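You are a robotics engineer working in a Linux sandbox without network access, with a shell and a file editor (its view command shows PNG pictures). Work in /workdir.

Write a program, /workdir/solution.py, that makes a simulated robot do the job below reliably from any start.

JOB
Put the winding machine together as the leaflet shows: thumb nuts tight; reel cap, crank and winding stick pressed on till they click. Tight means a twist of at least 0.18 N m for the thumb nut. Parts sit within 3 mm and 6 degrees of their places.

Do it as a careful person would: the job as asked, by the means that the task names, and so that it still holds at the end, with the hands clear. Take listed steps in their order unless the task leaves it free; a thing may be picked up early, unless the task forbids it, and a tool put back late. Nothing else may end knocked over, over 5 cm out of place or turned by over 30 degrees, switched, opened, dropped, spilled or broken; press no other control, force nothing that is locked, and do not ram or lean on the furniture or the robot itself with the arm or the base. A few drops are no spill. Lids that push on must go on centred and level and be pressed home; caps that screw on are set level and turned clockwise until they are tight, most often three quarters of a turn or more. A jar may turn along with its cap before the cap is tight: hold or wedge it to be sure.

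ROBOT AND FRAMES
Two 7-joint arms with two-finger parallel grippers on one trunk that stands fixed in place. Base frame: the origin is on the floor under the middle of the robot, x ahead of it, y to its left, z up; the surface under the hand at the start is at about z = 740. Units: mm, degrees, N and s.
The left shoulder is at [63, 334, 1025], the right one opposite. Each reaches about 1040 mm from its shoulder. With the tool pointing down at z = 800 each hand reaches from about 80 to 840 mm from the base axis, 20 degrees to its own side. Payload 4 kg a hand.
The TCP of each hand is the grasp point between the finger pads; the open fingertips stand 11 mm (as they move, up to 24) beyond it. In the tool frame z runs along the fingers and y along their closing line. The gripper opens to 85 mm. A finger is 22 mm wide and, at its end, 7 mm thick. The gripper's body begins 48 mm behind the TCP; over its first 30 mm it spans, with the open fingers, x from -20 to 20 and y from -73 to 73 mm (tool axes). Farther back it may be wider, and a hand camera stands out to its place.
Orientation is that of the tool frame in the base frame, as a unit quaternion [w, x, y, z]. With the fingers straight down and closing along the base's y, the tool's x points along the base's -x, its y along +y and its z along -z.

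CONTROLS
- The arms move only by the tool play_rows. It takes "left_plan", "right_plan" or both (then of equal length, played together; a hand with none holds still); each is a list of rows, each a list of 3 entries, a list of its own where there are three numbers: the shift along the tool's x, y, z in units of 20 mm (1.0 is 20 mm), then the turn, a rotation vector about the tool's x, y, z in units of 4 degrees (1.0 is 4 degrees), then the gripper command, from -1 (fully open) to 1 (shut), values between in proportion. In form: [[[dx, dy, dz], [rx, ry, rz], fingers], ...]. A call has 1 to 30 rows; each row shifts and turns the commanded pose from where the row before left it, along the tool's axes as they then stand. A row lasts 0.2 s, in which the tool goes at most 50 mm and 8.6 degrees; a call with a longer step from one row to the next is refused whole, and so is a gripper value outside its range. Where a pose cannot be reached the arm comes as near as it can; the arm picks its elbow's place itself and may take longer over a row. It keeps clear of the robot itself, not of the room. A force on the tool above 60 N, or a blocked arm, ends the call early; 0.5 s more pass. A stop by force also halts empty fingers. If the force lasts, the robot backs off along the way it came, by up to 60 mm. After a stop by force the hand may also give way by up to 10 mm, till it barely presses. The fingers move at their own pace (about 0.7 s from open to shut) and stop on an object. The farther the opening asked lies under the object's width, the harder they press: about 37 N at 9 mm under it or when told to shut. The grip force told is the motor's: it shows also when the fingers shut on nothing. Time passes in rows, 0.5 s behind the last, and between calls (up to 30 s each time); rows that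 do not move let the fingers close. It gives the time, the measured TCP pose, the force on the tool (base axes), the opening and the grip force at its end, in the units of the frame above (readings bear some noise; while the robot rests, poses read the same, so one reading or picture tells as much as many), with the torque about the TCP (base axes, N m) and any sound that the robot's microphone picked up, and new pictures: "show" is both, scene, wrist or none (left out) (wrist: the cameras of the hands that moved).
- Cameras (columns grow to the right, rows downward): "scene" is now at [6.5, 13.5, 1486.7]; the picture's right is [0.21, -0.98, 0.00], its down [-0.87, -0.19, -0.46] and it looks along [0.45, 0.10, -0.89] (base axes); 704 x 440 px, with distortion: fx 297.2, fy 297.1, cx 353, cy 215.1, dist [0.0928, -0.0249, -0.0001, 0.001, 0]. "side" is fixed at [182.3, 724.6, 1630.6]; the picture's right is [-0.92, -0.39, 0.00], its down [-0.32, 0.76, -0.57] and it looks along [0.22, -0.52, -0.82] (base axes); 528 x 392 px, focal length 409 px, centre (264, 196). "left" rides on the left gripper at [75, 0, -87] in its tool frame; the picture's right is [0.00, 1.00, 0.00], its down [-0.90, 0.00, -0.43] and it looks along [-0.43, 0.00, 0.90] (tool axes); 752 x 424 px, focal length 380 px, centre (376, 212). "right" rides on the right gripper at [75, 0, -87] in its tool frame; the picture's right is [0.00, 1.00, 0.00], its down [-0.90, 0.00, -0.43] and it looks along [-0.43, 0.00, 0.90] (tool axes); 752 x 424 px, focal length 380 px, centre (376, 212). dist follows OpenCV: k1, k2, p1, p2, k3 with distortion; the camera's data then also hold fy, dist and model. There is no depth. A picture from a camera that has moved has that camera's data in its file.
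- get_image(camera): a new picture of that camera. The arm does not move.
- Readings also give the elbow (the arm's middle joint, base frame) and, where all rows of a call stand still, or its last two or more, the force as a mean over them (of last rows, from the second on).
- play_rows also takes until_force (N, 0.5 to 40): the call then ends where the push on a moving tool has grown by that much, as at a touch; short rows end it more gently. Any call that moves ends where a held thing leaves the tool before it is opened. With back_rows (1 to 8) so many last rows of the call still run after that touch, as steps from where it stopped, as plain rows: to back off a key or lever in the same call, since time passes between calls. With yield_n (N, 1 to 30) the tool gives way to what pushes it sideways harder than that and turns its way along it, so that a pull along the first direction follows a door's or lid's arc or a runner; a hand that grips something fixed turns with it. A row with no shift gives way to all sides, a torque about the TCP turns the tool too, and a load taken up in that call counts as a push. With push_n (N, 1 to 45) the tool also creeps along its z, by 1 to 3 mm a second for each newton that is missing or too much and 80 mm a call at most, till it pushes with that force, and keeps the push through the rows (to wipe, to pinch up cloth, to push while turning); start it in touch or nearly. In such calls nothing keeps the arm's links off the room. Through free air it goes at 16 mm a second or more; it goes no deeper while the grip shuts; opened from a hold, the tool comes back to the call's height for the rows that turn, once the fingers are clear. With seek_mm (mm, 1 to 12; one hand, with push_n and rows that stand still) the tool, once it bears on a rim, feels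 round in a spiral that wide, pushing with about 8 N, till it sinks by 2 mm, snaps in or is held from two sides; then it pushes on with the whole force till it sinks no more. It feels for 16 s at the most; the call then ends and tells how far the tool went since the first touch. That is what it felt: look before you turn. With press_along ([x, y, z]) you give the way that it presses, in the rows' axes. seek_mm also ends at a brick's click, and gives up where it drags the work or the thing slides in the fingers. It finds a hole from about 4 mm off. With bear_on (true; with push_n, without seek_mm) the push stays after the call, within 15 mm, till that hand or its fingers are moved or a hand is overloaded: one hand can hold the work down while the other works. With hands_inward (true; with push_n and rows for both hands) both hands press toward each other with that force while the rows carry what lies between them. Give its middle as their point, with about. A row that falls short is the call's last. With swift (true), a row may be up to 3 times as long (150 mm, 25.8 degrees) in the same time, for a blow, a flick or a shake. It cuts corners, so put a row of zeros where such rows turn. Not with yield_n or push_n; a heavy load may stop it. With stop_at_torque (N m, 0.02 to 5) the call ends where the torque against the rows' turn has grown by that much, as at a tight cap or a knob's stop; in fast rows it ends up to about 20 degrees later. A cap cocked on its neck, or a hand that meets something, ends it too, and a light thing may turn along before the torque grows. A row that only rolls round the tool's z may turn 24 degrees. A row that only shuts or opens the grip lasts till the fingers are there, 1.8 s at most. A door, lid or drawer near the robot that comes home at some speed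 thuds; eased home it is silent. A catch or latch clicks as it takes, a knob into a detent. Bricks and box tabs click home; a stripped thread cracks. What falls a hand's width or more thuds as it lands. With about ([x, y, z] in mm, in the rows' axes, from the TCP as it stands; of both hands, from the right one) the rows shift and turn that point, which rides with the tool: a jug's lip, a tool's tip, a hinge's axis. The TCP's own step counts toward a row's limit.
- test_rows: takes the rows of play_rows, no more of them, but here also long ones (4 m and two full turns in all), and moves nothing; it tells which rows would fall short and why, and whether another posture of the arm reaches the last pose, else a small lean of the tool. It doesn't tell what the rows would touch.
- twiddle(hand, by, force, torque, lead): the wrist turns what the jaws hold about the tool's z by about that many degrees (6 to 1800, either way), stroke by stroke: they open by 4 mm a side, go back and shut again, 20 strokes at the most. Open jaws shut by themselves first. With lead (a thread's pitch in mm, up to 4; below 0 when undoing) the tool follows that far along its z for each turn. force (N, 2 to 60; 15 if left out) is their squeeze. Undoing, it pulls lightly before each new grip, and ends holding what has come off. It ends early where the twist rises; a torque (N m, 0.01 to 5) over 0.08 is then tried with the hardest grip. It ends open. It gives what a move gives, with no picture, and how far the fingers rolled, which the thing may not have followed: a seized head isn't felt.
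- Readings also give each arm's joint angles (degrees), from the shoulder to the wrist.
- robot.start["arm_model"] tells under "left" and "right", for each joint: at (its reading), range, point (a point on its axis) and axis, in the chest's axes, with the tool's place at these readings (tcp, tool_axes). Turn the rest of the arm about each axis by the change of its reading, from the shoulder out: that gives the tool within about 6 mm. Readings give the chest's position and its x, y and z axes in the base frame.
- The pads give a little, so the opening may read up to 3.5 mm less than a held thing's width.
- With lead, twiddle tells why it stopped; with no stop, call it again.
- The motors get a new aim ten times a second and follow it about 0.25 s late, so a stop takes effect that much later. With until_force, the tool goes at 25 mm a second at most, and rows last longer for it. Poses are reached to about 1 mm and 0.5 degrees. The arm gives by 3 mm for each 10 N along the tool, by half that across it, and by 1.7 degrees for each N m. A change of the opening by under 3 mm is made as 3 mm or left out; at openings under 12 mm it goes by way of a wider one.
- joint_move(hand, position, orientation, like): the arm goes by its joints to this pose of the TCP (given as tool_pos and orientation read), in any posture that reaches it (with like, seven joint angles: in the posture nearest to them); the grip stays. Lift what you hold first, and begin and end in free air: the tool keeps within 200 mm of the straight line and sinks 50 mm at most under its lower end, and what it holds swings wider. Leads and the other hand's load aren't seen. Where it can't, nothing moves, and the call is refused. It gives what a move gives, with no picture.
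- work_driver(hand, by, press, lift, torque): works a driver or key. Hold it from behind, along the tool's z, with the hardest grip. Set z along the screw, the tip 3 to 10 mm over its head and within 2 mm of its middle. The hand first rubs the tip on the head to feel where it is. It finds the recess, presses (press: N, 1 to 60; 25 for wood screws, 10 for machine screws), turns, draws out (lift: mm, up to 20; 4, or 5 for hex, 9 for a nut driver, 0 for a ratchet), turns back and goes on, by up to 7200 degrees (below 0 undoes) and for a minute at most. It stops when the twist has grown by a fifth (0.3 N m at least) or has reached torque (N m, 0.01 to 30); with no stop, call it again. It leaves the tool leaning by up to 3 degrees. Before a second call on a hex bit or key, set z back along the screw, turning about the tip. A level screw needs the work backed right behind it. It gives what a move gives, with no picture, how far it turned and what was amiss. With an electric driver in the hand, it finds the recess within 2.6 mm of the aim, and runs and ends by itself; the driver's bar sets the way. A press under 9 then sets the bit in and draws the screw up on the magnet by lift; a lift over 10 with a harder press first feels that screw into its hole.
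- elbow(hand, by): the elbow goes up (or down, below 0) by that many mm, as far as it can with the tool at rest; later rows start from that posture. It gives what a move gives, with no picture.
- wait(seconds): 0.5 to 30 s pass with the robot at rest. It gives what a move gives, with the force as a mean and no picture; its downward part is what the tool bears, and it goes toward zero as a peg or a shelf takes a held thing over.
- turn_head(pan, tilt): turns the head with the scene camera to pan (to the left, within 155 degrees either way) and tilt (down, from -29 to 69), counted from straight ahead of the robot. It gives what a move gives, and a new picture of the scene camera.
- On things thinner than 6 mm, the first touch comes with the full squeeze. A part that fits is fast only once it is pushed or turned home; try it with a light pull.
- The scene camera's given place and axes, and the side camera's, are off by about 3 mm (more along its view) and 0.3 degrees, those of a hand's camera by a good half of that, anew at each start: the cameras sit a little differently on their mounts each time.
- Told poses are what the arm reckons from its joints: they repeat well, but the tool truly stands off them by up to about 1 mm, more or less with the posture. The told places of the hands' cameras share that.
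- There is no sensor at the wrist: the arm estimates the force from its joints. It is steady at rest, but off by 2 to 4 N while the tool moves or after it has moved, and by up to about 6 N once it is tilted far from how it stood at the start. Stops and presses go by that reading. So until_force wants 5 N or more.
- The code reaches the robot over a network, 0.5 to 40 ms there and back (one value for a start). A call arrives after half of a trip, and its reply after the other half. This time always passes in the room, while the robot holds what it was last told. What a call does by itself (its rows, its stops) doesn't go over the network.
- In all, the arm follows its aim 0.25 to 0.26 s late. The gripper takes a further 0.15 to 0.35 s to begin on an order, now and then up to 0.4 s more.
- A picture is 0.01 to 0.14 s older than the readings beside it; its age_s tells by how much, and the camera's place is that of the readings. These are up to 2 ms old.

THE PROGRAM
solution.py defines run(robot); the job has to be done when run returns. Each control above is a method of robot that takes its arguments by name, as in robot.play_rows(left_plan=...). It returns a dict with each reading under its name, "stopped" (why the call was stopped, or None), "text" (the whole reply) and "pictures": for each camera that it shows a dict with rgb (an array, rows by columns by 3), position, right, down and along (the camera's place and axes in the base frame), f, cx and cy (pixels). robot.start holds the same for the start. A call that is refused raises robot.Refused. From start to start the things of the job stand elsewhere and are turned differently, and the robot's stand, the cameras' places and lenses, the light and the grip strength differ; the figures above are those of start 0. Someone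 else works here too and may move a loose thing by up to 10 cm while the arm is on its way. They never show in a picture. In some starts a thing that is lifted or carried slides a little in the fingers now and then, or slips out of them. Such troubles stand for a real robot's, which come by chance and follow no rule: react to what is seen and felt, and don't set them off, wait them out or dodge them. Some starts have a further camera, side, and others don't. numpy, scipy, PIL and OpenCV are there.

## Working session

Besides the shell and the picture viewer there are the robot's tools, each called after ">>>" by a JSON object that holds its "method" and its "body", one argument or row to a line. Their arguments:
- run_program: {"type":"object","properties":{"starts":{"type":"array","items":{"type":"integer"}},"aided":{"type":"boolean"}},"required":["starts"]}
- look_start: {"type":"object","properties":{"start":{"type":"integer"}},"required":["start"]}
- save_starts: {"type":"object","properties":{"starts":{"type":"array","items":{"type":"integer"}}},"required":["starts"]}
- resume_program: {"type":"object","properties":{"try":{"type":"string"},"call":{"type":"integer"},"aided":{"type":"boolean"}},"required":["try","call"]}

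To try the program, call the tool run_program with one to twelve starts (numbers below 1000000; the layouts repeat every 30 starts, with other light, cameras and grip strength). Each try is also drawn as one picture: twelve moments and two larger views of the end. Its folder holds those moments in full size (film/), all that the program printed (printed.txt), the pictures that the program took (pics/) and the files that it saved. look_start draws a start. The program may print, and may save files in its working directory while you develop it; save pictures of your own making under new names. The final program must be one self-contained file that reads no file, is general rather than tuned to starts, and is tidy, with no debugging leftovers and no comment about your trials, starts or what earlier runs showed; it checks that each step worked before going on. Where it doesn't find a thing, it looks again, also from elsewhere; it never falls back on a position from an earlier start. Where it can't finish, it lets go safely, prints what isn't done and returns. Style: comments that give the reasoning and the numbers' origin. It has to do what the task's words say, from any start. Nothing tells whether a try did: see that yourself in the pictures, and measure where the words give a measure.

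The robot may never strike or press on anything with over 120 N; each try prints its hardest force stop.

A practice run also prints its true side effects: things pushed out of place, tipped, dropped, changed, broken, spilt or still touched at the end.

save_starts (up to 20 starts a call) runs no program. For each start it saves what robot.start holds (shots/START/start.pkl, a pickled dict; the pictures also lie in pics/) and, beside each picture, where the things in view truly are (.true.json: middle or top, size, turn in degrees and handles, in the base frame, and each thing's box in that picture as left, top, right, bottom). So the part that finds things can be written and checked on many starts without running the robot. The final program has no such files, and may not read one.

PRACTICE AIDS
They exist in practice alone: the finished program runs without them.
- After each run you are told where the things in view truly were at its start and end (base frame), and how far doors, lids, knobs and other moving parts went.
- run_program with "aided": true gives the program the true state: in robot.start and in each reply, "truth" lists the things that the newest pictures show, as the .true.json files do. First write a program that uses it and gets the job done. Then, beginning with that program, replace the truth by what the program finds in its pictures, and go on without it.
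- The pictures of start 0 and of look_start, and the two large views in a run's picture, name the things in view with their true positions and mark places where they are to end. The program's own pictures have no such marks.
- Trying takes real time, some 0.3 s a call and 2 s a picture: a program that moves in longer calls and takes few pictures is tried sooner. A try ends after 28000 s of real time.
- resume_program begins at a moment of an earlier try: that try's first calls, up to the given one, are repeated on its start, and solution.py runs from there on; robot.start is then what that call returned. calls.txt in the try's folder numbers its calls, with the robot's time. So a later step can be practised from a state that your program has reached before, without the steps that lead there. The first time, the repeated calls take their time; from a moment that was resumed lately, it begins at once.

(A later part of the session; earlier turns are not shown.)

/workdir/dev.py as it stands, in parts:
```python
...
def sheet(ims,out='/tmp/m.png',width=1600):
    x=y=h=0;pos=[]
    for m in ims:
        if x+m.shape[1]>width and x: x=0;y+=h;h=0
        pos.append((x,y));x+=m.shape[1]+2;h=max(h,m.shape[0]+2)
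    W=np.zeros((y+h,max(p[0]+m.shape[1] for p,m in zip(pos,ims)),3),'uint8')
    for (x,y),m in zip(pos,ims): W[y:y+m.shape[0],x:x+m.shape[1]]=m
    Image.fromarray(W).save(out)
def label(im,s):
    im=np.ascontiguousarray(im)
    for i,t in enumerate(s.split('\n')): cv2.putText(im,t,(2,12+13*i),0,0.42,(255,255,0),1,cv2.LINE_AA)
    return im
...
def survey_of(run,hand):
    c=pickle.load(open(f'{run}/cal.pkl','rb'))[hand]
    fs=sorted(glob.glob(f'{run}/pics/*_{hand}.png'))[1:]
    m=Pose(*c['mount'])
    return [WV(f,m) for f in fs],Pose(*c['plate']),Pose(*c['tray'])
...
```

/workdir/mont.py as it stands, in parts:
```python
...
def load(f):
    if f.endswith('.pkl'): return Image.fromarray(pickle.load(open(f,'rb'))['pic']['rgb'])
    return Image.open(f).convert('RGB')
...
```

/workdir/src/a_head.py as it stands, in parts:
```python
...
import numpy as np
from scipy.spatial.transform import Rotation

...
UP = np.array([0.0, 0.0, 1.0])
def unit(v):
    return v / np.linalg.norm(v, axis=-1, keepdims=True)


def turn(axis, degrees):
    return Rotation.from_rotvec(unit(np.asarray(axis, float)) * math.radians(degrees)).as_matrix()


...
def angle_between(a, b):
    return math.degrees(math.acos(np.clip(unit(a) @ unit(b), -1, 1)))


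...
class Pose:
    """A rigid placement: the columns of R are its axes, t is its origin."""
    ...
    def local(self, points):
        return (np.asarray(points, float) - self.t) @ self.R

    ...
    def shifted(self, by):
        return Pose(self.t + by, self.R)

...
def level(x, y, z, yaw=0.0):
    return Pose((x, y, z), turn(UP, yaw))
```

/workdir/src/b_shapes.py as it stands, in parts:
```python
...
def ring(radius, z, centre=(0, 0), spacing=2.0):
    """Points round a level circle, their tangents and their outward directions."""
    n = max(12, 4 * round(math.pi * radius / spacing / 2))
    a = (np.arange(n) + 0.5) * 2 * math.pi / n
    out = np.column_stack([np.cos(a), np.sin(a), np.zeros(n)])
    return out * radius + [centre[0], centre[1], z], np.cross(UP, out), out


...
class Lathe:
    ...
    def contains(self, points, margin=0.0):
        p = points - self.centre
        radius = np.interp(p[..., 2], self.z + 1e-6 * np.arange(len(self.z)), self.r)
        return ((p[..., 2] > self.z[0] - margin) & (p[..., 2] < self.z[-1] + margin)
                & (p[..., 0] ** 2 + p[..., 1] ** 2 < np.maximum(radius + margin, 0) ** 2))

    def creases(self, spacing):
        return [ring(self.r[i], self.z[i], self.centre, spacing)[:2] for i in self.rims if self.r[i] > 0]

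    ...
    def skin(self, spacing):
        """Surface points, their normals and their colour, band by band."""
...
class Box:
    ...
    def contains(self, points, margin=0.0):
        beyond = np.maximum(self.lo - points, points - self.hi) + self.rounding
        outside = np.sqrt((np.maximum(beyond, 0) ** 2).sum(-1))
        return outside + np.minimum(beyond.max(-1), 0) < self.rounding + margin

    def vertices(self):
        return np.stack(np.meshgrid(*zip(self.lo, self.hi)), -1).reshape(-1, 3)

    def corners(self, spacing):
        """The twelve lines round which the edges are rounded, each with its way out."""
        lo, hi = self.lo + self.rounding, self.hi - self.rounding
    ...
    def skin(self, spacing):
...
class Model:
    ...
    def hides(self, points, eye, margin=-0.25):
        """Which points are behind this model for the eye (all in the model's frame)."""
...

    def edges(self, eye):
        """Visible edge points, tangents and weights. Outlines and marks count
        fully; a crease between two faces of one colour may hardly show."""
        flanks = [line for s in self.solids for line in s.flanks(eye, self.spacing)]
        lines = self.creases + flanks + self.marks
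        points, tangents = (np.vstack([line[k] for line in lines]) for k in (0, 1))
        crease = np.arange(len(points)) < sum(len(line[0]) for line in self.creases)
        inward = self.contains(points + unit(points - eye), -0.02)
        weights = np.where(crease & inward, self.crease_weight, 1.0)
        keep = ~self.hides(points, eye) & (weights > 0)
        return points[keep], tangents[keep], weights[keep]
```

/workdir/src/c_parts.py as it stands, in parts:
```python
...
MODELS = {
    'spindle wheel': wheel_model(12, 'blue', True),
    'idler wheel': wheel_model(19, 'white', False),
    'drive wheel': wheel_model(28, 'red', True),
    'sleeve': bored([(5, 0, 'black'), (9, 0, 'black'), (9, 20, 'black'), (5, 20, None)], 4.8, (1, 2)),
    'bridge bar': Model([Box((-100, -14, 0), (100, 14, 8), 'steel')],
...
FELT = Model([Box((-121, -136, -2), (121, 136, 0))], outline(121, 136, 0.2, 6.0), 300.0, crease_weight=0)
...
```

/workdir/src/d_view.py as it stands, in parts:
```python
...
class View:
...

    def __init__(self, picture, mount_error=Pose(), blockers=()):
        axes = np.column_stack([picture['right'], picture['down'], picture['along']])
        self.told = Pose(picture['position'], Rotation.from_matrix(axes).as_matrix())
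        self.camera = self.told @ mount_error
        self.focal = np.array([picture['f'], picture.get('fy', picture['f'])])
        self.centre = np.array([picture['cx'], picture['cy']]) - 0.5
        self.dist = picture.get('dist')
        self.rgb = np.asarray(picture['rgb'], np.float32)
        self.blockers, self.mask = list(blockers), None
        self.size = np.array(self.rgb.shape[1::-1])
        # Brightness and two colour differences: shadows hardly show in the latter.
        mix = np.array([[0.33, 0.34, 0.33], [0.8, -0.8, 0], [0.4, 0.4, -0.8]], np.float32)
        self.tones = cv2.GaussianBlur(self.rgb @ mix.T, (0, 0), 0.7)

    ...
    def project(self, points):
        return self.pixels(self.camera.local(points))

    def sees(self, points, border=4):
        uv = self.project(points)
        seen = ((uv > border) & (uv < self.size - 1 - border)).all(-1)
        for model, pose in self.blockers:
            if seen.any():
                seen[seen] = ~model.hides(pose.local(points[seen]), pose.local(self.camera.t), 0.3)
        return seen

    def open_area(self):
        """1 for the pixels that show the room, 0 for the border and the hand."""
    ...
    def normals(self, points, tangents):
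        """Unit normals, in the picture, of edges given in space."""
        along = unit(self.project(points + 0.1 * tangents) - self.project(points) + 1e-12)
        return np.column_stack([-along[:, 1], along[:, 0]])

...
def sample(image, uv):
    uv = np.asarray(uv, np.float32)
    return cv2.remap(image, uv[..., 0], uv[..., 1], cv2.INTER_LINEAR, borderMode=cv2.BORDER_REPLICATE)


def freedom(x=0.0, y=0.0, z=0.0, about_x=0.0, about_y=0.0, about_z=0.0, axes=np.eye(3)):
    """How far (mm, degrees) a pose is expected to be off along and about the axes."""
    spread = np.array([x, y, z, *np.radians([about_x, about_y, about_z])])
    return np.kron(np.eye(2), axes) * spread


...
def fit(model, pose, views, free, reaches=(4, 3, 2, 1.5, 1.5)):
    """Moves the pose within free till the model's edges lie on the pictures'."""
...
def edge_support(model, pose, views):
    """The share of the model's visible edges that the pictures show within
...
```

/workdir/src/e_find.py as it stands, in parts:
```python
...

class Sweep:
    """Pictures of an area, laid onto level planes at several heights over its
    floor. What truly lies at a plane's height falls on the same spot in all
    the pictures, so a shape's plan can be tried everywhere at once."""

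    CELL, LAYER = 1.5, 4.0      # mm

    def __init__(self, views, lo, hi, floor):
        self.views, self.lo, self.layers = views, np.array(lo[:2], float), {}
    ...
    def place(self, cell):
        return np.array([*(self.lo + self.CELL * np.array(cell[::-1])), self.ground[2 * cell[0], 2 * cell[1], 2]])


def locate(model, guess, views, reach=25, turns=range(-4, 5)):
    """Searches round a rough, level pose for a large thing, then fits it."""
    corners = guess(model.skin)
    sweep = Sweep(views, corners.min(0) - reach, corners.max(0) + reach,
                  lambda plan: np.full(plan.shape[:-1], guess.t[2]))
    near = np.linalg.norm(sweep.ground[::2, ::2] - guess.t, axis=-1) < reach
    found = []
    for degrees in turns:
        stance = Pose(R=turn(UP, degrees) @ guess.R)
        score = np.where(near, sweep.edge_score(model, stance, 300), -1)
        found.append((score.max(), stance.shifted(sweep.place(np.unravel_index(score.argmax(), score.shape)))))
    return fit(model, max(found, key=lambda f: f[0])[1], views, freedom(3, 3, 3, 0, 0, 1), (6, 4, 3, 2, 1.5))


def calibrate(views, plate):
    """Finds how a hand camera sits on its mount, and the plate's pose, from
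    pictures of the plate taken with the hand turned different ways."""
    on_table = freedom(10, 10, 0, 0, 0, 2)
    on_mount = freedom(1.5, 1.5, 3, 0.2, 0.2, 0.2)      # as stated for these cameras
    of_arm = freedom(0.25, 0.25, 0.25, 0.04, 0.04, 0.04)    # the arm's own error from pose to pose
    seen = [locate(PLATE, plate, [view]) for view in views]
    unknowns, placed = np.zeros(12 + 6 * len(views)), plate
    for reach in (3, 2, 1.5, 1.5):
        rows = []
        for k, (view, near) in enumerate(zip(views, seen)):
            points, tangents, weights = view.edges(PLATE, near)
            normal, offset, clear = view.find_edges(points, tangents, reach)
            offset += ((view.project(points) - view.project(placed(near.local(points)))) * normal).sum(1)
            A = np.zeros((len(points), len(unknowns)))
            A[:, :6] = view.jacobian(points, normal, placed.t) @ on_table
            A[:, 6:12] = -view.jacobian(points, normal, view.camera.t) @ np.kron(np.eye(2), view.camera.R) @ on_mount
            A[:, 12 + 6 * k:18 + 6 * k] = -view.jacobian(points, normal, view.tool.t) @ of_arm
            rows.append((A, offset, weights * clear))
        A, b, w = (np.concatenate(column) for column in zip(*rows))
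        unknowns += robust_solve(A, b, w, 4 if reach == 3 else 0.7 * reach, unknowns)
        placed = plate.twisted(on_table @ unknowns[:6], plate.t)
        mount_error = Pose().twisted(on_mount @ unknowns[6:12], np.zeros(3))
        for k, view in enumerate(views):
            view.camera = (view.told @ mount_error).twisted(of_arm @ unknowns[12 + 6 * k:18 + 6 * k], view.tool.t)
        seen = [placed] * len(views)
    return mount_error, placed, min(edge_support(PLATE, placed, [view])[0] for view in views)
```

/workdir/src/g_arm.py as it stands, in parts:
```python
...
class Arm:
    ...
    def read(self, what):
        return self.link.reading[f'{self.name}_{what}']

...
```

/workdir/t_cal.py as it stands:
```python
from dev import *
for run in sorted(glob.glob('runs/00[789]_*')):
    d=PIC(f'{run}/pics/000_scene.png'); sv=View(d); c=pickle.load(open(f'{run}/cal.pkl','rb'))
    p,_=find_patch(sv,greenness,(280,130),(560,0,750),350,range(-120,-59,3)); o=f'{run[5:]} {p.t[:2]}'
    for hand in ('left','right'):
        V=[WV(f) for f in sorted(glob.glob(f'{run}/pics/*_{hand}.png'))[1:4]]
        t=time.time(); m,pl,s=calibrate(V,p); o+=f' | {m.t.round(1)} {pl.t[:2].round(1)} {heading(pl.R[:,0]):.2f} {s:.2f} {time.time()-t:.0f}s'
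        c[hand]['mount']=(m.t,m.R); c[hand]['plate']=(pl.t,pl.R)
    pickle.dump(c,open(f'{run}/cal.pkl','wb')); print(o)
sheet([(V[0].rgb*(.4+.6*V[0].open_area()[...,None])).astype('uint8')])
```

View /tmp/m.png

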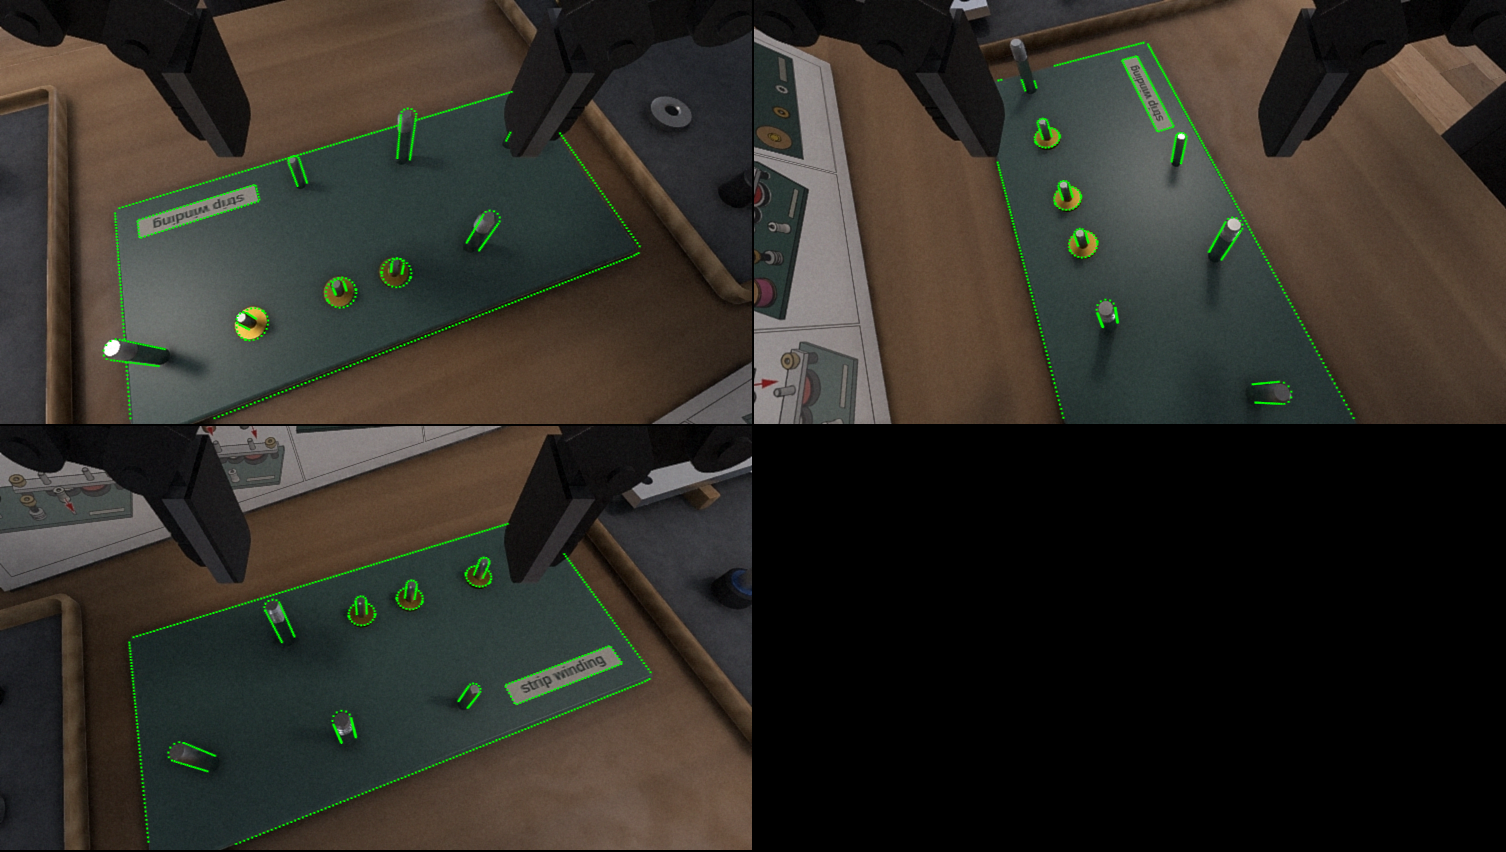

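```bash
cd /workdir; python3 - <<'E'
s=open('/workdir/src/e_find.py').read()
s=s.replace('''    return fit(model, max(found, key=lambda f: f[0])[1], views, freedom(3, 3, 3, 0, 0, 1), (6, 4, 3, 2, 1.5))
''','''    rough = max(found, key=lambda f: f[0])[1]
    ray = unit(rough.t - views[0].camera.t)     # a camera is off most along its view
    fitted = [fit(model, rough.shifted(d * ray), views, freedom(3, 3, 3, 0, 0, 1), (5, 3, 2, 1.5)) for d in (-6, 0, 6)]
    return max(fitted, key=lambda pose: edge_support(model, pose, views)[0])
''')
s=s.replace("for reach in (3, 2, 1.5, 1.5):\n        rows = []\n        for k,","for reach in (3, 4, 2, 1.5, 1.5):\n        rows = []\n        for k,")
open('/workdir/src/e_find.py','w').write(s)
E
python3 t_cal.py | cut -c1-150 | awk '{print $1, $(NF-1)}' | tr '\n' ' '
cat >> dev.py <<'E'
NAMES = {'drive wheel': 'drive wheel', 'idler wheel': 'idler wheel', 'spindle wheel': 'spindle wheel', 'spacer sleeve': 'sleeve', 'bridge bar': 'bridge bar', 'tension disc': 'disc',
         'tension spring': 'spring', 'strip reel': 'reel', 'guide roller': 'roller', 'thumb nut': 'thumb nut', 'reel cap': 'cap', 'hand crank': 'crank'}
TRUTH=pickle.load(open('/workdir/truth30.pkl','rb'))
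def truth_of(run): return [dict(t,kind=NAMES[t['name']]) for t in TRUTH[int(run.split('start')[1])%30]]
RUNS=sorted(glob.glob('/workdir/runs/00[79]_*'))
E
cat > t_col.py <<'E'
from dev import *
from collections import defaultdict
D=defaultdict(list)
def logc(rgb):
    l=np.log(rgb+4); return np.stack([l.mean(-1),l[...,0]-l[...,1],l[...,1]-l[...,2]],-1)
for run in RUNS:
  for hand in ('left','right'):
    V,plate,tr=survey_of(run,hand); V=V[3:7]
    tray=locate(FELT,Pose([*tr.t[:2],745],tr.R),V)
    g=tray(np.stack([*np.meshgrid(np.linspace(-110,110,20),np.linspace(-120,120,20)),np.zeros((20,20))],-1).reshape(-1,3))
    F=[logc(sample(v.rgb,v.project(g[v.sees(g)])[None])[0]) for v in V if v.sees(g).sum()>20]
    ref=np.median(np.vstack(F),0); print(run[-7:],hand,tray.t.round(1),np.exp(ref[0]).round(),ref[1:].round(2),[round(float(np.median(f[:,0])-ref[0]),2) for f in F])
    D['felt'].append(np.vstack(F)-ref)
    for t in truth_of(run):
        if (t['centre'][1]>plate.t[1])!=(hand=='left') or t['tilt']>5: continue
        m=MODELS[t['kind']]; p=level(*t['centre'][:2],t['foot_top_z'][0],t['yaw'])@Pose(-m.middle*[1,1,0])
        p=fit(m,p,V,freedom(1.5,1.5,.5),(3,2,1.5))
        for v in V:
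            P=p(m.skin); facing=((v.camera.t-P)*(m.normals@p.R.T)).sum(1)/np.linalg.norm(v.camera.t-P,axis=1)
            ok=v.sees(P)&(facing>0.3)&~m.hides(m.skin,p.local(v.camera.t))
            for c in set(m.colours[ok])-{''}:
                k=ok&(m.colours==c); D[(t['kind'],c)].append(logc(sample(v.rgb,v.project(P[k])[None])[0])-ref)
for k,v in D.items():
    a=np.vstack(v); print(k,len(a),np.percentile(a,[5,25,50,75,95],axis=0).T.round(2).tolist())
E
python3 t_col.py
```

```text
007_start1 0.82 007_start5 0.84 007_start8 0.83 008_start16 0.81 009_start33 0.82 009_start36 0.81 009_start40 0.82 009_start42 0.80 009_start47 0.83 009_start48 0.82 009_start53 0.84 009_start54 0.84 _start1 left [645.5 256.1 745.2] 51.0 [-0.06 -0.09] [-0.02, -0.01, 0.03]
_start1 right [ 642.9 -378.8  745.2] 57.0 [-0.05 -0.08] [0.01, -0.01, 0.06]
_start5 left [592.1 359.6 745.2] 65.0 [0.03 0.02] [0.01, -0.0, -0.0]
_start5 right [ 592.2 -238.5  745.2] 77.0 [-0.02 -0.02] [-0.07, 0.04, 0.04]
_start8 left [493.3 403.7 745. ] 68.0 [-0.06 -0.03] [-0.07, 0.08, 0.0]
_start8 right [ 495.1 -219.5  745.1] 94.0 [0.01 0.01] [-0.06, -0.05, 0.13]
start33 left [665.8 204.1 745.1] 58.0 [-0.   -0.05] [-0.01, 0.04, -0.08]
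start33 right [ 623.5 -397.3  745.2] 66.0 [ 0.03 -0.04] [0.0, -0.02, 0.07]
start36 left [490.9 304.5 744.7] 68.0 [-0.08 -0.1 ] [0.02, -0.04, 0.06]
start36 right [ 493.8 -290.2  744.8] 72.0 [-0.07 -0.12] [-0.02, 0.03, -0.02]
start40 left [542.8 310.7 745.1] 72.0 [-0.06 -0.08] [0.0, 0.02, -0.05]
start40 right [ 541.8 -289.7  744.8] 65.0 [-0.   -0.06] [-0.0, -0.01, 0.07]
start42 left [442.4 259.4 745.1] 88.0 [ 0.01 -0.03] [0.0, 0.03, -0.04]
start42 right [ 438.2 -362.   745.1] 89.0 [ 0.03 -0.01] [0.03, -0.03, -0.03]
start47 left [497.  397.6 745.1] 54.0 [ 0.   -0.04] [0.0, -0.03, 0.04]
start47 right [ 483.7 -178.6  745.2] 68.0 [-0.04 -0.07] [-0.01, -0.0, 0.05]
start48 left [642.2 261.  745.1] 85.0 [-0.05 -0.08] [-0.04, 0.04, -0.01]
start48 right [ 642.4 -339.7  744.8] 69.0 [-0.03 -0.01] [-0.09, 0.11, 0.06]
start53 left [591.7 309.7 745.2] 72.0 [-0.05 -0.08] [0.0, 0.01, -0.04]
start53 right [ 581.7 -293.2  745.1] 78.0 [-0.04 -0.07] [0.08, -0.06, -0.07]
start54 left [542.6 309.8 744.9] 71.0 [-0.04 -0.04] [0.02, -0.01, -0.01]
start54 right [ 535.4 -308.1  744.9] 99.0 [-0.03 -0.05] [0.03, -0.03, -0.01]
felt 19107 [[-0.56, -0.11, 0.0, 0.07, 0.37], [-0.03, -0.01, 0.0, 0.01, 0.25], [-0.03, -0.01, 0.0, 0.01, 0.27]]
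('sleeve', np.str_('black')) 2062 [[-1.32, -1.01, -0.83, -0.64, -0.49], [-0.04, -0.0, 0.02, 0.04, 0.26], [-0.06, -0.03, -0.01, 0.02, 0.23]]
('disc', np.str_('steel')) 2914 [[-0.42, 0.12, 0.24, 0.38, 0.66], [-0.0, 0.02, 0.03, 0.05, 0.08], [0.01, 0.04, 0.05, 0.07, 0.1]]
('spring', np.str_('steel')) 602 [[-0.1, 0.37, 0.65, 0.86, 1.1], [-0.01, 0.01, 0.03, 0.04, 0.06], [0.01, 0.04, 0.05, 0.07, 0.09]]
('reel', np.str_('wood')) 4063 [[-0.8, -0.09, 0.19, 0.3, 0.39], [0.24, 0.27, 0.29, 0.31, 0.41], [0.26, 0.36, 0.39, 0.42, 0.45]]
('reel', np.str_('pink')) 1097 [[-0.71, -0.32, -0.07, 0.15, 0.38], [0.35, 0.44, 0.53, 0.61, 0.71], [-0.26, -0.19, -0.12, -0.02, 0.16]]
('roller', np.str_('white')) 1187 [[-0.22, 0.18, 0.53, 0.85, 0.94], [0.02, 0.03, 0.04, 0.08, 0.17], [0.05, 0.06, 0.07, 0.1, 0.18]]
('thumb nut', np.str_('brass')) 5079 [[-0.79, -0.44, 0.03, 0.2, 0.44], [0.18, 0.23, 0.26, 0.29, 0.36], [0.43, 0.72, 0.86, 0.94, 1.19]]
('cap', np.str_('yellow')) 1632 [[-0.62, -0.18, 0.2, 0.34, 0.47], [0.16, 0.19, 0.2, 0.22, 0.26], [0.68, 0.98, 1.1, 1.17, 1.4]]
('drive wheel', np.str_('steel')) 1080 [[-0.57, -0.25, 0.0, 0.58, 0.95], [0.01, 0.04, 0.1, 0.47, 0.77], [0.0, 0.04, 0.06, 0.08, 0.14]]
('drive wheel', np.str_('red')) 3615 [[-0.43, -0.08, 0.04, 0.14, 0.29], [0.61, 0.75, 0.84, 0.92, 1.0], [0.04, 0.07, 0.09, 0.1, 0.13]]
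('drive wheel', np.str_('black')) 2271 [[-1.79, -1.1, -0.63, -0.48, -0.28], [-0.06, 0.02, 0.07, 0.15, 0.36], [-0.09, -0.02, 0.01, 0.04, 0.27]]
('idler wheel', np.str_('black')) 1015 [[-1.95, -1.52, -0.65, -0.45, -0.27], [-0.07, 0.01, 0.04, 0.07, 0.22], [-0.1, 0.0, 0.04, 0.07, 0.24]]
('idler wheel', np.str_('white')) 987 [[0.78, 0.85, 0.88, 0.94, 1.0], [-0.01, 0.05, 0.06, 0.07, 0.07], [0.07, 0.13, 0.14, 0.15, 0.15]]
('spindle wheel', np.str_('blue')) 204 [[-1.1, -0.72, -0.49, -0.13, 0.2], [-0.56, -0.42, -0.27, -0.18, -0.02], [-0.51, -0.46, -0.38, -0.28, -0.09]]
('spindle wheel', np.str_('steel')) 498 [[-0.6, -0.31, -0.07, 0.83, 1.04], [-0.09, 0.02, 0.04, 0.05, 0.13], [-0.16, 0.03, 0.07, 0.09, 0.16]]
('spindle wheel', np.str_('black')) 433 [[-1.83, -1.5, -1.21, -0.92, -0.51], [-0.07, -0.02, 0.01, 0.03, 0.09], [-0.11, -0.05, -0.01, 0.01, 0.07]]
('bridge bar', np.str_('steel')) 8691 [[-0.51, 0.05, 0.4, 0.55, 0.67], [-0.02, 0.03, 0.04, 0.05, 0.16], [-0.02, 0.03, 0.04, 0.06, 0.19]]
('crank', np.str_('steel')) 493 [[-0.83, -0.35, 0.89, 0.96, 1.13], [-0.01, 0.03, 0.04, 0.04, 0.18], [0.0, 0.04, 0.05, 0.07, 0.23]]
('crank', np.str_('black')) 342 [[-1.27, -1.05, -0.6, -0.03, 0.2], [-0.01, 0.02, 0.03, 0.05, 0.15], [-0.05, 0.0, 0.02, 0.04, 0.14]]
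```

```bash
cd /workdir; python3 - <<'E'
s=open('/workdir/src/e_find.py').read()
a=s.index('class Sweep:'); b=s.index('def locate(')
new='''# The kit's colours against the trays' felt, which serves as a grey card: mean
# and spread of log brightness, log red/green and log green/blue.
COLOURS = {'black': ((-0.9, 0.02, 0.0), (0.4, 0.07, 0.07)), 'steel': ((0.4, 0.03, 0.05), (0.6, 0.06, 0.06)),
           'white': ((0.75, 0.05, 0.1), (0.35, 0.07, 0.08)), 'wood': ((0.15, 0.29, 0.38), (0.55, 0.07, 0.09)),
           'pink': ((0.0, 0.53, -0.12), (0.6, 0.18, 0.16)), 'brass': ((0.0, 0.27, 0.84), (0.6, 0.07, 0.2)),
           'yellow': ((0.1, 0.2, 1.1), (0.55, 0.06, 0.22)), 'red': ((0.0, 0.84, 0.09), (0.5, 0.2, 0.09)),
           'blue': ((-0.4, -0.3, -0.36), (0.6, 0.18, 0.16))}


def log_colour(rgb):
    logs = np.log(rgb + 4)
    return np.stack([logs.mean(-1), logs[..., 0] - logs[..., 1], logs[..., 1] - logs[..., 2]], -1)


def likeness(colours, name):
    mean, spread = np.array(COLOURS[name], np.float32)
    return 1 / (1 + (((colours - mean) / spread) ** 2).sum(-1) / 4) ** 2


def colour_support(model, pose, views):
    """How well the pictures show the model's colours where it should be (0..1)."""
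    matches = []
    for view in views:
        shown = model.facing(pose.local(view.camera.t))
        shown = shown[view.sees(pose(model.skin[shown]))]
        if len(shown):
            colours = log_colour(sample(view.rgb, view.project(pose(model.skin[shown]))[None])[0]) - view.grey
            matches += [likeness(colours[model.colours[shown] == name], name) for name in set(model.colours[shown])]
    return float(np.concatenate(matches).mean()) if matches else 0.0


class Sweep:
    """Pictures of an area, laid onto level planes at several heights over its
    floor. What truly lies at a plane's height falls on the same spot in all
    the pictures, so a shape's plan can be tried everywhere at once."""

    CELL, LAYER, DIRECTIONS = 1.5, 4.0, 12      # mm, mm, per half turn

    def __init__(self, views, lo, hi, floor):
        self.views, self.lo = views, np.array(lo[:2], float)
        self.layers, self.maps = {}, {}
        counts = np.ceil((np.array(hi[:2]) - self.lo) / self.CELL).astype(int)
        ticks = [start + (np.arange(2 * n) - 0.5) * self.CELL / 2 for start, n in zip(self.lo, counts)]
        plan = np.stack(np.meshgrid(*ticks), -1)
        self.ground = np.concatenate([plan, floor(plan)[..., None]], -1)
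        self.shape = tuple(counts[::-1])
        self.places = self.ground[::2, ::2] + [self.CELL / 4, self.CELL / 4, 0]

    def coarse(self, image):
        return cv2.resize(image, self.shape[::-1], interpolation=cv2.INTER_AREA)

    def layer(self, k):
        """The mean edge field (clearness, turned by twice the angle of the
        slope) and the mean colour in plane k."""
        if k not in self.layers:
            total, weight = np.zeros((*self.shape, 5), np.float32), np.zeros(self.shape, np.float32)
            for view in self.views:
                uv = view.project(self.ground + k * self.LAYER * UP).astype(np.float32)
                tones = sample(view.tones, uv)
                gx, gy = (cv2.Sobel(tones, -1, i, 1 - i) / (4 * (tones[..., :1] + 15)) for i in (1, 0))
                xx, xy, yy = (np.einsum('ijk,ijk->ij', a, b) for a, b in ((gx, gx), (gx, gy), (gy, gy)))
                field = self.coarse(np.stack([xx - yy, 2 * xy], -1) / (xx + yy + 0.09 ** 2)[..., None])
                colour = log_colour(self.coarse(sample(view.rgb, uv))) - view.grey
                seen = self.coarse(sample(view.open_area(), uv)) > 0.99
                total += np.concatenate([field, colour], -1) * seen[..., None]
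                weight += seen
            self.layers[k] = total / np.maximum(weight, 1)[..., None]
        return self.layers[k]

    def match(self, k, feature):
        """Where plane k shows a feature: an edge direction or a colour's name."""
        if (k, feature) not in self.maps:
            layer = self.layer(k)
            if feature in COLOURS:
                self.maps[k, feature] = likeness(layer[..., 2:], feature)
            else:
                twice = 2 * math.pi * feature / self.DIRECTIONS
                self.maps[k, feature] = -math.cos(twice) * layer[..., 0] - math.sin(twice) * layer[..., 1]
        return self.maps[k, feature]

    def gather(self, points, features, most):
        """For each cell, the mean match of the features at the points' offsets from it."""
        total, (rows, columns) = np.zeros(self.shape, np.float32), self.shape
        chosen = np.linspace(0, len(points) - 1, min(most, len(points))).astype(int)
        for i, (dx, dy, k) in zip(chosen, np.round(points[chosen] / [self.CELL, self.CELL, self.LAYER]).astype(int)):
            if abs(dx) < columns and abs(dy) < rows:
                total[max(-dy, 0):rows - max(dy, 0), max(-dx, 0):columns - max(dx, 0)] += self.match(
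                    k, features[i])[max(dy, 0):rows + min(dy, 0), max(dx, 0):columns + min(dx, 0)]
        return total / len(chosen)

    def edge_score(self, model, stance, most=90):
        points, tangents, weights = model.edges(stance.local(stance(model.middle) + 1000 * UP))
        points, tangents = stance(points), tangents @ stance.R.T
        keep = np.abs(tangents[:, 2]) < 0.7
        directions = np.round(np.arctan2(tangents[keep, 1], tangents[keep, 0]) / math.pi * self.DIRECTIONS)
        return self.gather(points[keep], directions.astype(int) % self.DIRECTIONS, most)

    def colour_score(self, model, stance):
        shown = model.facing(stance.local(stance(model.middle) + 1000 * UP))
        return self.gather(stance(model.skin[shown]), model.colours[shown], 30)

    def peaks(self, model, stances, allowed, count):
        """The likeliest poses of the model in any of the stances."""
        best, which = np.zeros(self.shape, np.float32), np.zeros(self.shape, int)
        for i, stance in enumerate(stances):
            score = self.edge_score(model, stance) * (self.colour_score(model, stance) + 0.2) * allowed
            which[score > best], best = i, np.maximum(best, score)
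        for _ in range(count):
            cell = np.unravel_index(best.argmax(), self.shape)
            if best[cell] > 0.05:
                yield stances[which[cell]].shifted(self.places[cell])
            best[np.linalg.norm(self.places - self.places[cell], axis=-1) < 9] = 0


'''
s=s[:a]+new+s[b:]
s=s.replace("near = np.linalg.norm(sweep.ground[::2, ::2] - guess.t, axis=-1) < reach","near = np.linalg.norm(sweep.places - guess.t, axis=-1) < reach")
s=s.replace("sweep.place(np.unravel_index(score.argmax(), score.shape))","sweep.places[np.unravel_index(score.argmax(), score.shape)]")
open('/workdir/src/e_find.py','w').write(s)
s=open('/workdir/src/b_shapes.py').read()
s=s.replace('''    def edges(self, eye):''','''    def facing(self, eye):
        """Indices of the coloured skin points that the eye sees fairly squarely."""
        shown = np.flatnonzero(((unit(eye - self.skin) * self.normals).sum(1) > 0.35) & (self.colours != ''))
        return shown[~self.hides(self.skin[shown], eye)]

    def edges(self, eye):''')
open('/workdir/src/b_shapes.py','w').write(s)
s=open('/workdir/src/d_view.py').read()
s=s.replace("def __init__(self, picture, mount_error=Pose(), blockers=()):","def __init__(self, picture, mount_error=Pose(), grey=(4.3, 0, 0), blockers=()):")
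s=s.replace("self.blockers, self.mask = list(blockers), None","self.grey = np.array(grey, np.float32)\n        self.blockers, self.mask = list(blockers), None")
open('/workdir/src/d_view.py','w').write(s)
E
cat > src/f_things.py <<'E'


# ---------------------------------------------------------------- loose parts

KIT = {'spindle wheel': 1, 'idler wheel': 1, 'drive wheel': 1, 'sleeve': 2, 'bridge bar': 1, 'thumb nut': 3,
       'disc': 2, 'spring': 1, 'roller': 1, 'reel': 1, 'stick': 1, 'crank': 1, 'cap': 1, 'block': 1}
REVERSIBLE = {'sleeve', 'spring', 'roller', 'reel', 'idler wheel', 'bridge bar', 'block'}   # alike at both ends
ROUND = set(KIT) - {'bridge bar', 'crank', 'block'}


def resting(model, R, lift=0.0):
    """The pose in which the model, turned by R, rests on z = lift with its middle over the origin."""
    lowest = min((solid.vertices() @ R[2]).min() for solid in model.solids)
    return Pose(-(R @ model.middle) * [1, 1, 0] + (lift - lowest) * UP, R)


def ways_to_rest(kind):
    """Groups of stances: each holds one way of resting, at all headings that look different."""
    model = MODELS[kind]

    def all_round(R, span, step, lift=0.0):
        return [resting(model, turn(UP, yaw) @ R, lift) for yaw in np.arange(0, span, step)]

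    if kind == 'block':
        return [all_round(np.eye(3), 180, 10)]
    if kind == 'bridge bar':
        return [all_round(np.eye(3), 180, 2, lift) for lift in (TRESTLE.hi[2], 0)]
    if kind == 'crank':     # lying, its thin knob sinks by 4 degrees
        return [all_round(R, 360, 10) for R in [np.eye(3)] + [turn((0, 1, 0), 4) @ turn((1, 0, 0), a) for a in (90, -90)]]
    # A turned part rests on a side of its profile's hull that lies under its middle.
    profile = np.vstack([np.column_stack([sign * solid.r, solid.z]) for solid in model.solids for sign in (1, -1)])
    hull = profile[ConvexHull(profile).vertices]
    groups = [[resting(model, np.eye(3))]]
    if kind in ('thumb nut', 'disc', 'cap'):
        groups.append([resting(model, turn((0, 1, 0), 180))])
    for a, b in zip(hull, np.roll(hull, -1, 0)):
        along = ([0, model.skin[:, 2].mean()] - a) @ (b - a) / ((b - a) @ (b - a))
        if b[1] - a[1] > 4 and 0 < along < 1:
            R = turn((0, 1, 0), 90 + math.degrees(math.atan2(a[0] - b[0], b[1] - a[1])))
            groups.append(all_round(R, 180 if kind in REVERSIBLE else 360, 15))
    return groups


class Thing:
    def __init__(self, kind, pose, model=None):
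        self.kind, self.pose, self.model = kind, pose, model or MODELS[kind]
        self.score = self.evidence = 0.0

    @property
    def middle(self):
        return self.pose(self.model.middle)

    @property
    def tilt(self):
        return angle_between(self.pose.R[:, 2], UP)

    def overlaps(self, other):
        return any(b.model.contains(b.pose.local(a.pose(a.model.skin)), -1.5).mean() > 0.04
                   for a, b in ((self, other), (other, self)))

    def measure(self, views, shift=2.0, reaches=(4, 3, 2, 1.5)):
        """Fits the pose to the pictures and scores the match."""
        if self.kind in ROUND and not 20 < self.tilt < 160:
            free = freedom(shift, shift, 0.7)
        elif self.kind in ROUND or self.kind == 'crank':
            free = freedom(shift, shift, 1, 4, 4, 5)
        else:
            free = freedom(shift, shift, 0.7, 0, 0, 3)
        self.pose = fit(self.model, self.pose, views, free, reaches)
        return self.judge(views)

    def judge(self, views):
        """Edges and colours must both match. A large shape that matches is
        better evidence than a small one, which may be a piece of another."""
        edges, count = edge_support(self.model, self.pose, views)
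        self.score = edges ** 0.65 * colour_support(self.model, self.pose, views) ** 0.35 if count > 15 else 0.0
        self.evidence = (self.score - 0.35) * len(self.model.skin) ** 0.25
        return self


def candidates(sweep, wanted, allowed):
    """Possible parts of the wanted kinds in a sweep."""
    return [Thing(kind, pose).measure(sweep.views) for kind, count in wanted.items() for stances in ways_to_rest(kind)
            for pose in sweep.peaks(MODELS[kind], stances, allowed, count + 1)]


def choose(found, wanted, known):
    """The best of the candidates, as many as wanted, that overlap nothing."""
    chosen = []
    for thing in sorted(found, key=lambda thing: -thing.evidence):
        if (thing.score > 0.4 and sum(other.kind == thing.kind for other in chosen) < wanted[thing.kind]
                and not any(thing.overlaps(other) for other in known + chosen)):
            chosen.append(thing)
    return chosen
E
sed -i 's/^from scipy.spatial.transform import Rotation/from scipy.spatial import ConvexHull\nfrom scipy.spatial.transform import Rotation/' src/a_head.py
python3 - <<'E'
s=open('/workdir/src/b_shapes.py').read()
s=s.replace('''    def creases(self, spacing):
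        return [ring(''','''    def vertices(self):
        return np.vstack([ring(r, z, self.centre, 1.0)[0] for r, z in zip(self.r, self.z)])

    def creases(self, spacing):
        return [ring(''')
open('/workdir/src/b_shapes.py','w').write(s)
E
echo "TRESTLE = Model([Box((-5, -25, 0), (5, 25, 12))])       # two carry the bridge bar, 40 mm from its middle" >> src/c_parts.py
cat > t_det.py <<'E'
from dev import *
def felt_grey(views,tray):
    g=tray(np.stack([*np.meshgrid(np.linspace(-110,110,20),np.linspace(-120,120,20)),np.zeros((20,20))],-1).reshape(-1,3))
    return np.median(np.vstack([log_colour(sample(v.rgb,v.project(g[v.sees(g)])[None])[0]) for v in views if v.sees(g).any()]),0)
for run in RUNS[int(sys.argv[1])::int(sys.argv[2])]:
  found=[];t0=time.time()
  for hand in ('left','right'):
    V,plate,tr=survey_of(run,hand); V=V[3:7]; side=1 if hand=='left' else -1
    tray=locate(FELT,Pose([*tr.t[:2],745],tr.R),V); g=felt_grey(V,tray)
    for v in V: v.grey=g
    def floor(plan):
        q=(plan-tray.t[:2])@tray.R[:2,:2]; return np.where((np.abs(q)<(128,143)).all(-1),745.,740.)
    c=tray([(-side*x,y,0) for x in (-150,270) for y in (-170,200)])
    sw=Sweep(V,c.min(0),c.max(0),floor)
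    q=plate.local(sw.places); allowed=(np.abs(q[...,0])>145)|(np.abs(q[...,1])>70)
    found+=candidates(sw,KIT,allowed)
  ch=choose(found,KIT,[]); T=truth_of(run); o=[]
  for th in ch:
    d=min([np.linalg.norm(th.middle-t['centre']) for t in T if t['kind']==th.kind] or [0])
    riv=max([(f.evidence-th.evidence,f.kind,round(f.tilt),round(f.score,2)) for f in found if f is not th and f.overlaps(th) and (f.kind!=th.kind or angle_between(f.pose.R[:,2],th.pose.R[:,2])>30)] or [(-9,)])
    o.append(f"{th.kind[:7]} {th.score:.2f}"+(f" t{th.tilt:.0f}" if th.tilt>3 else '')+(f" ERR{d:.0f}" if d>2.5 else '')+(f" RIV{riv[0]:.2f}{riv[1:]}" if riv[0]>-.35 else ''))
  rest=max([(round(f.score,2),f.kind,round(f.tilt)) for f in found if not any(f.overlaps(c) for c in ch)])
  print(run[-7:],len(ch),f'{time.time()-t0:.0f}s',', '.join(o),'| rest',rest,flush=True)
E
export OMP_NUM_THREADS=1 OPENBLAS_NUM_THREADS=1; (python3 t_det.py 0 2 > /tmp/a.txt 2>&1 & python3 t_det.py 1 2 > /tmp/b.txt 2>&1; wait); cat /tmp/a.txt /tmp/b.txt | sed 's/np.float64//g'
```

```text
_start1 18 28s bridge  0.85, drive w 0.73, reel 0.73, disc 0.83, disc 0.83, roller 0.79, cap 0.81 RIV-0.33('cap', 180, (0.71)), sleeve 0.76, spindle 0.69, thumb n 0.71 RIV-0.29('thumb nut', 36, (0.63)), thumb n 0.70, thumb n 0.69, spring 0.73, block 0.76, crank 0.62 t90, idler w 0.63, sleeve 0.53, stick 0.47 t97 RIV-0.09('stick', 95, (0.45)) | rest ((0.85), 'bridge bar', 0)
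_start8 18 30s bridge  0.74, reel 0.70, disc 0.78, drive w 0.67, spring 0.77, cap 0.76 RIV-0.32('cap', 180, (0.67)), thumb n 0.70, stick 0.65, roller 0.70 t90, thumb n 0.69, thumb n 0.69, disc 0.69, crank 0.62 t90, idler w 0.65, sleeve 0.68, sleeve 0.66, spindle 0.58, block 0.50 | rest ((0.78), 'disc', 0)
start36 18 27s bridge  0.84, reel 0.74, drive w 0.69, thumb n 0.77 RIV-0.25('thumb nut', 38, (0.7)), disc 0.77 RIV-0.34('disc', 180, (0.68)), disc 0.76, roller 0.76, spring 0.75, thumb n 0.70, spindle 0.68, idler w 0.68, thumb n 0.69, cap 0.69 RIV-0.29('cap', 180, (0.6)), sleeve 0.67, sleeve 0.67, crank 0.58 t91, stick 0.54 t93, block 0.49 | rest ((0.84), 'bridge bar', 0)
start42 18 27s bridge  0.85, disc 0.86, reel 0.73, drive w 0.71, stick 0.76, disc 0.82, cap 0.82, sleeve 0.79, spindle 0.73, spring 0.77, thumb n 0.72, roller 0.73, thumb n 0.72, idler w 0.70, thumb n 0.66, sleeve 0.63, crank 0.50 t94 ERR4 RIV0.12('spring', 88, (0.58)), block 0.46 | rest ((0.86), 'disc', 0)
start48 18 25s bridge  0.85, reel 0.73, disc 0.83, disc 0.79, drive w 0.68, sleeve 0.80, sleeve 0.77, spring 0.76, thumb n 0.70 RIV-0.34('thumb nut', 34, (0.61)), cap 0.73 RIV-0.34('cap', 180, (0.63)), spindle 0.66, idler w 0.65, thumb n 0.66, thumb n 0.65, crank 0.54 t89, roller 0.59, block 0.53, stick 0.47 t101 | rest ((0.85), 'bridge bar', 0)
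start54 18 25s bridge  0.83, reel 0.70, drive w 0.66, sleeve 0.73, disc 0.72 RIV-0.32('disc', 180, (0.63)), spring 0.74, thumb n 0.70, crank 0.64, disc 0.71 RIV-0.29('disc', 180, (0.63)), thumb n 0.69, thumb n 0.69, cap 0.72 RIV-0.29('cap', 180, (0.64)), idler w 0.68, sleeve 0.70, spindle 0.67, roller 0.68, stick 0.47 t97, block 0.49 | rest ((0.83), 'bridge bar', 0)
_start5 18 29s bridge  0.81, reel 0.75, disc 0.81, disc 0.80, drive w 0.68, stick 0.73, idler w 0.75, sleeve 0.76, thumb n 0.69, sleeve 0.69, cap 0.70 RIV-0.14('cap', 180, (0.66)), crank 0.62 t95, thumb n 0.66 RIV-0.26('thumb nut', 35, (0.59)), thumb n 0.66 RIV-0.29('thumb nut', 47, (0.58)), roller 0.67, spring 0.68, spindle 0.64, block 0.53 | rest ((0.81), 'disc', 0)
start33 18 29s bridge  0.86, reel 0.78, disc 0.82, drive w 0.69, disc 0.80, idler w 0.76, cap 0.80 RIV-0.33('cap', 180, (0.71)), thumb n 0.72, thumb n 0.72, roller 0.73 t90, crank 0.65 t89, sleeve 0.73, thumb n 0.69, spindle 0.67, spring 0.70, sleeve 0.53, block 0.51, stick 0.46 t98 RIV-0.15('reel', 86, (0.41)) | rest ((0.86), 'bridge bar', 0)
start40 18 26s bridge  0.84, disc 0.85, reel 0.73, thumb n 0.78, drive w 0.67, cap 0.80 RIV-0.30('cap', 180, (0.71)), thumb n 0.75, idler w 0.72, spring 0.76, thumb n 0.72, roller 0.71, sleeve 0.71, disc 0.70, sleeve 0.69, crank 0.59 t90, spindle 0.62, block 0.54, stick 0.48 t98 | rest ((0.85), 'disc', 0)
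start47 18 27s bridge  0.83, reel 0.71, disc 0.79, disc 0.78, drive w 0.67, idler w 0.73, roller 0.76, sleeve 0.73, thumb n 0.69, cap 0.71 RIV-0.22('cap', 180, (0.65)), sleeve 0.69, spring 0.71, thumb n 0.66 RIV-0.34('thumb nut', 37, (0.57)), thumb n 0.65, spindle 0.63, crank 0.59 t97, block 0.57 RIV-0.18('stick', 92, (0.47)), stick 0.45 t94 RIV-0.06('block', 0, (0.47)) | rest ((0.83), 'bridge bar', 0)
start53 18 26s bridge  0.87, drive w 0.71, reel 0.69, disc 0.77, idler w 0.71, crank 0.66, spring 0.76, spindle 0.70, thumb n 0.71, cap 0.72 RIV-0.29('cap', 180, (0.64)), thumb n 0.68, sleeve 0.70, sleeve 0.68, roller 0.67, thumb n 0.65, disc 0.66, stick 0.45, block 0.49 | rest ((0.87), 'bridge bar', 0)
```

```bash
cd /workdir; cat > t_1.py <<'E'
from dev import *
ims=[]
for run in RUNS:
    V,plate,tr=survey_of(run,'right'); tray=Pose([*tr.t[:2],745],tr.R)
    X,Y=np.meshgrid(np.arange(-160,240,1.),np.arange(160,-170,-1.)); G=tray(np.stack([X,Y,X*0],-1))
    im=np.zeros((*X.shape,3),'float32')
    for v in V[3:7][::-1]:
        uv=v.project(G); ok=(sample(v.open_area(),uv)>.99)&((im.sum(-1)==0)); im[ok]=sample(v.rgb,uv)[ok]
    ims.append(label(np.clip(im*1.2,0,255).astype('uint8'),run[-7:]))
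sheet(ims,width=1620)
E
python3 t_1.py
```

```text
(no output)
```

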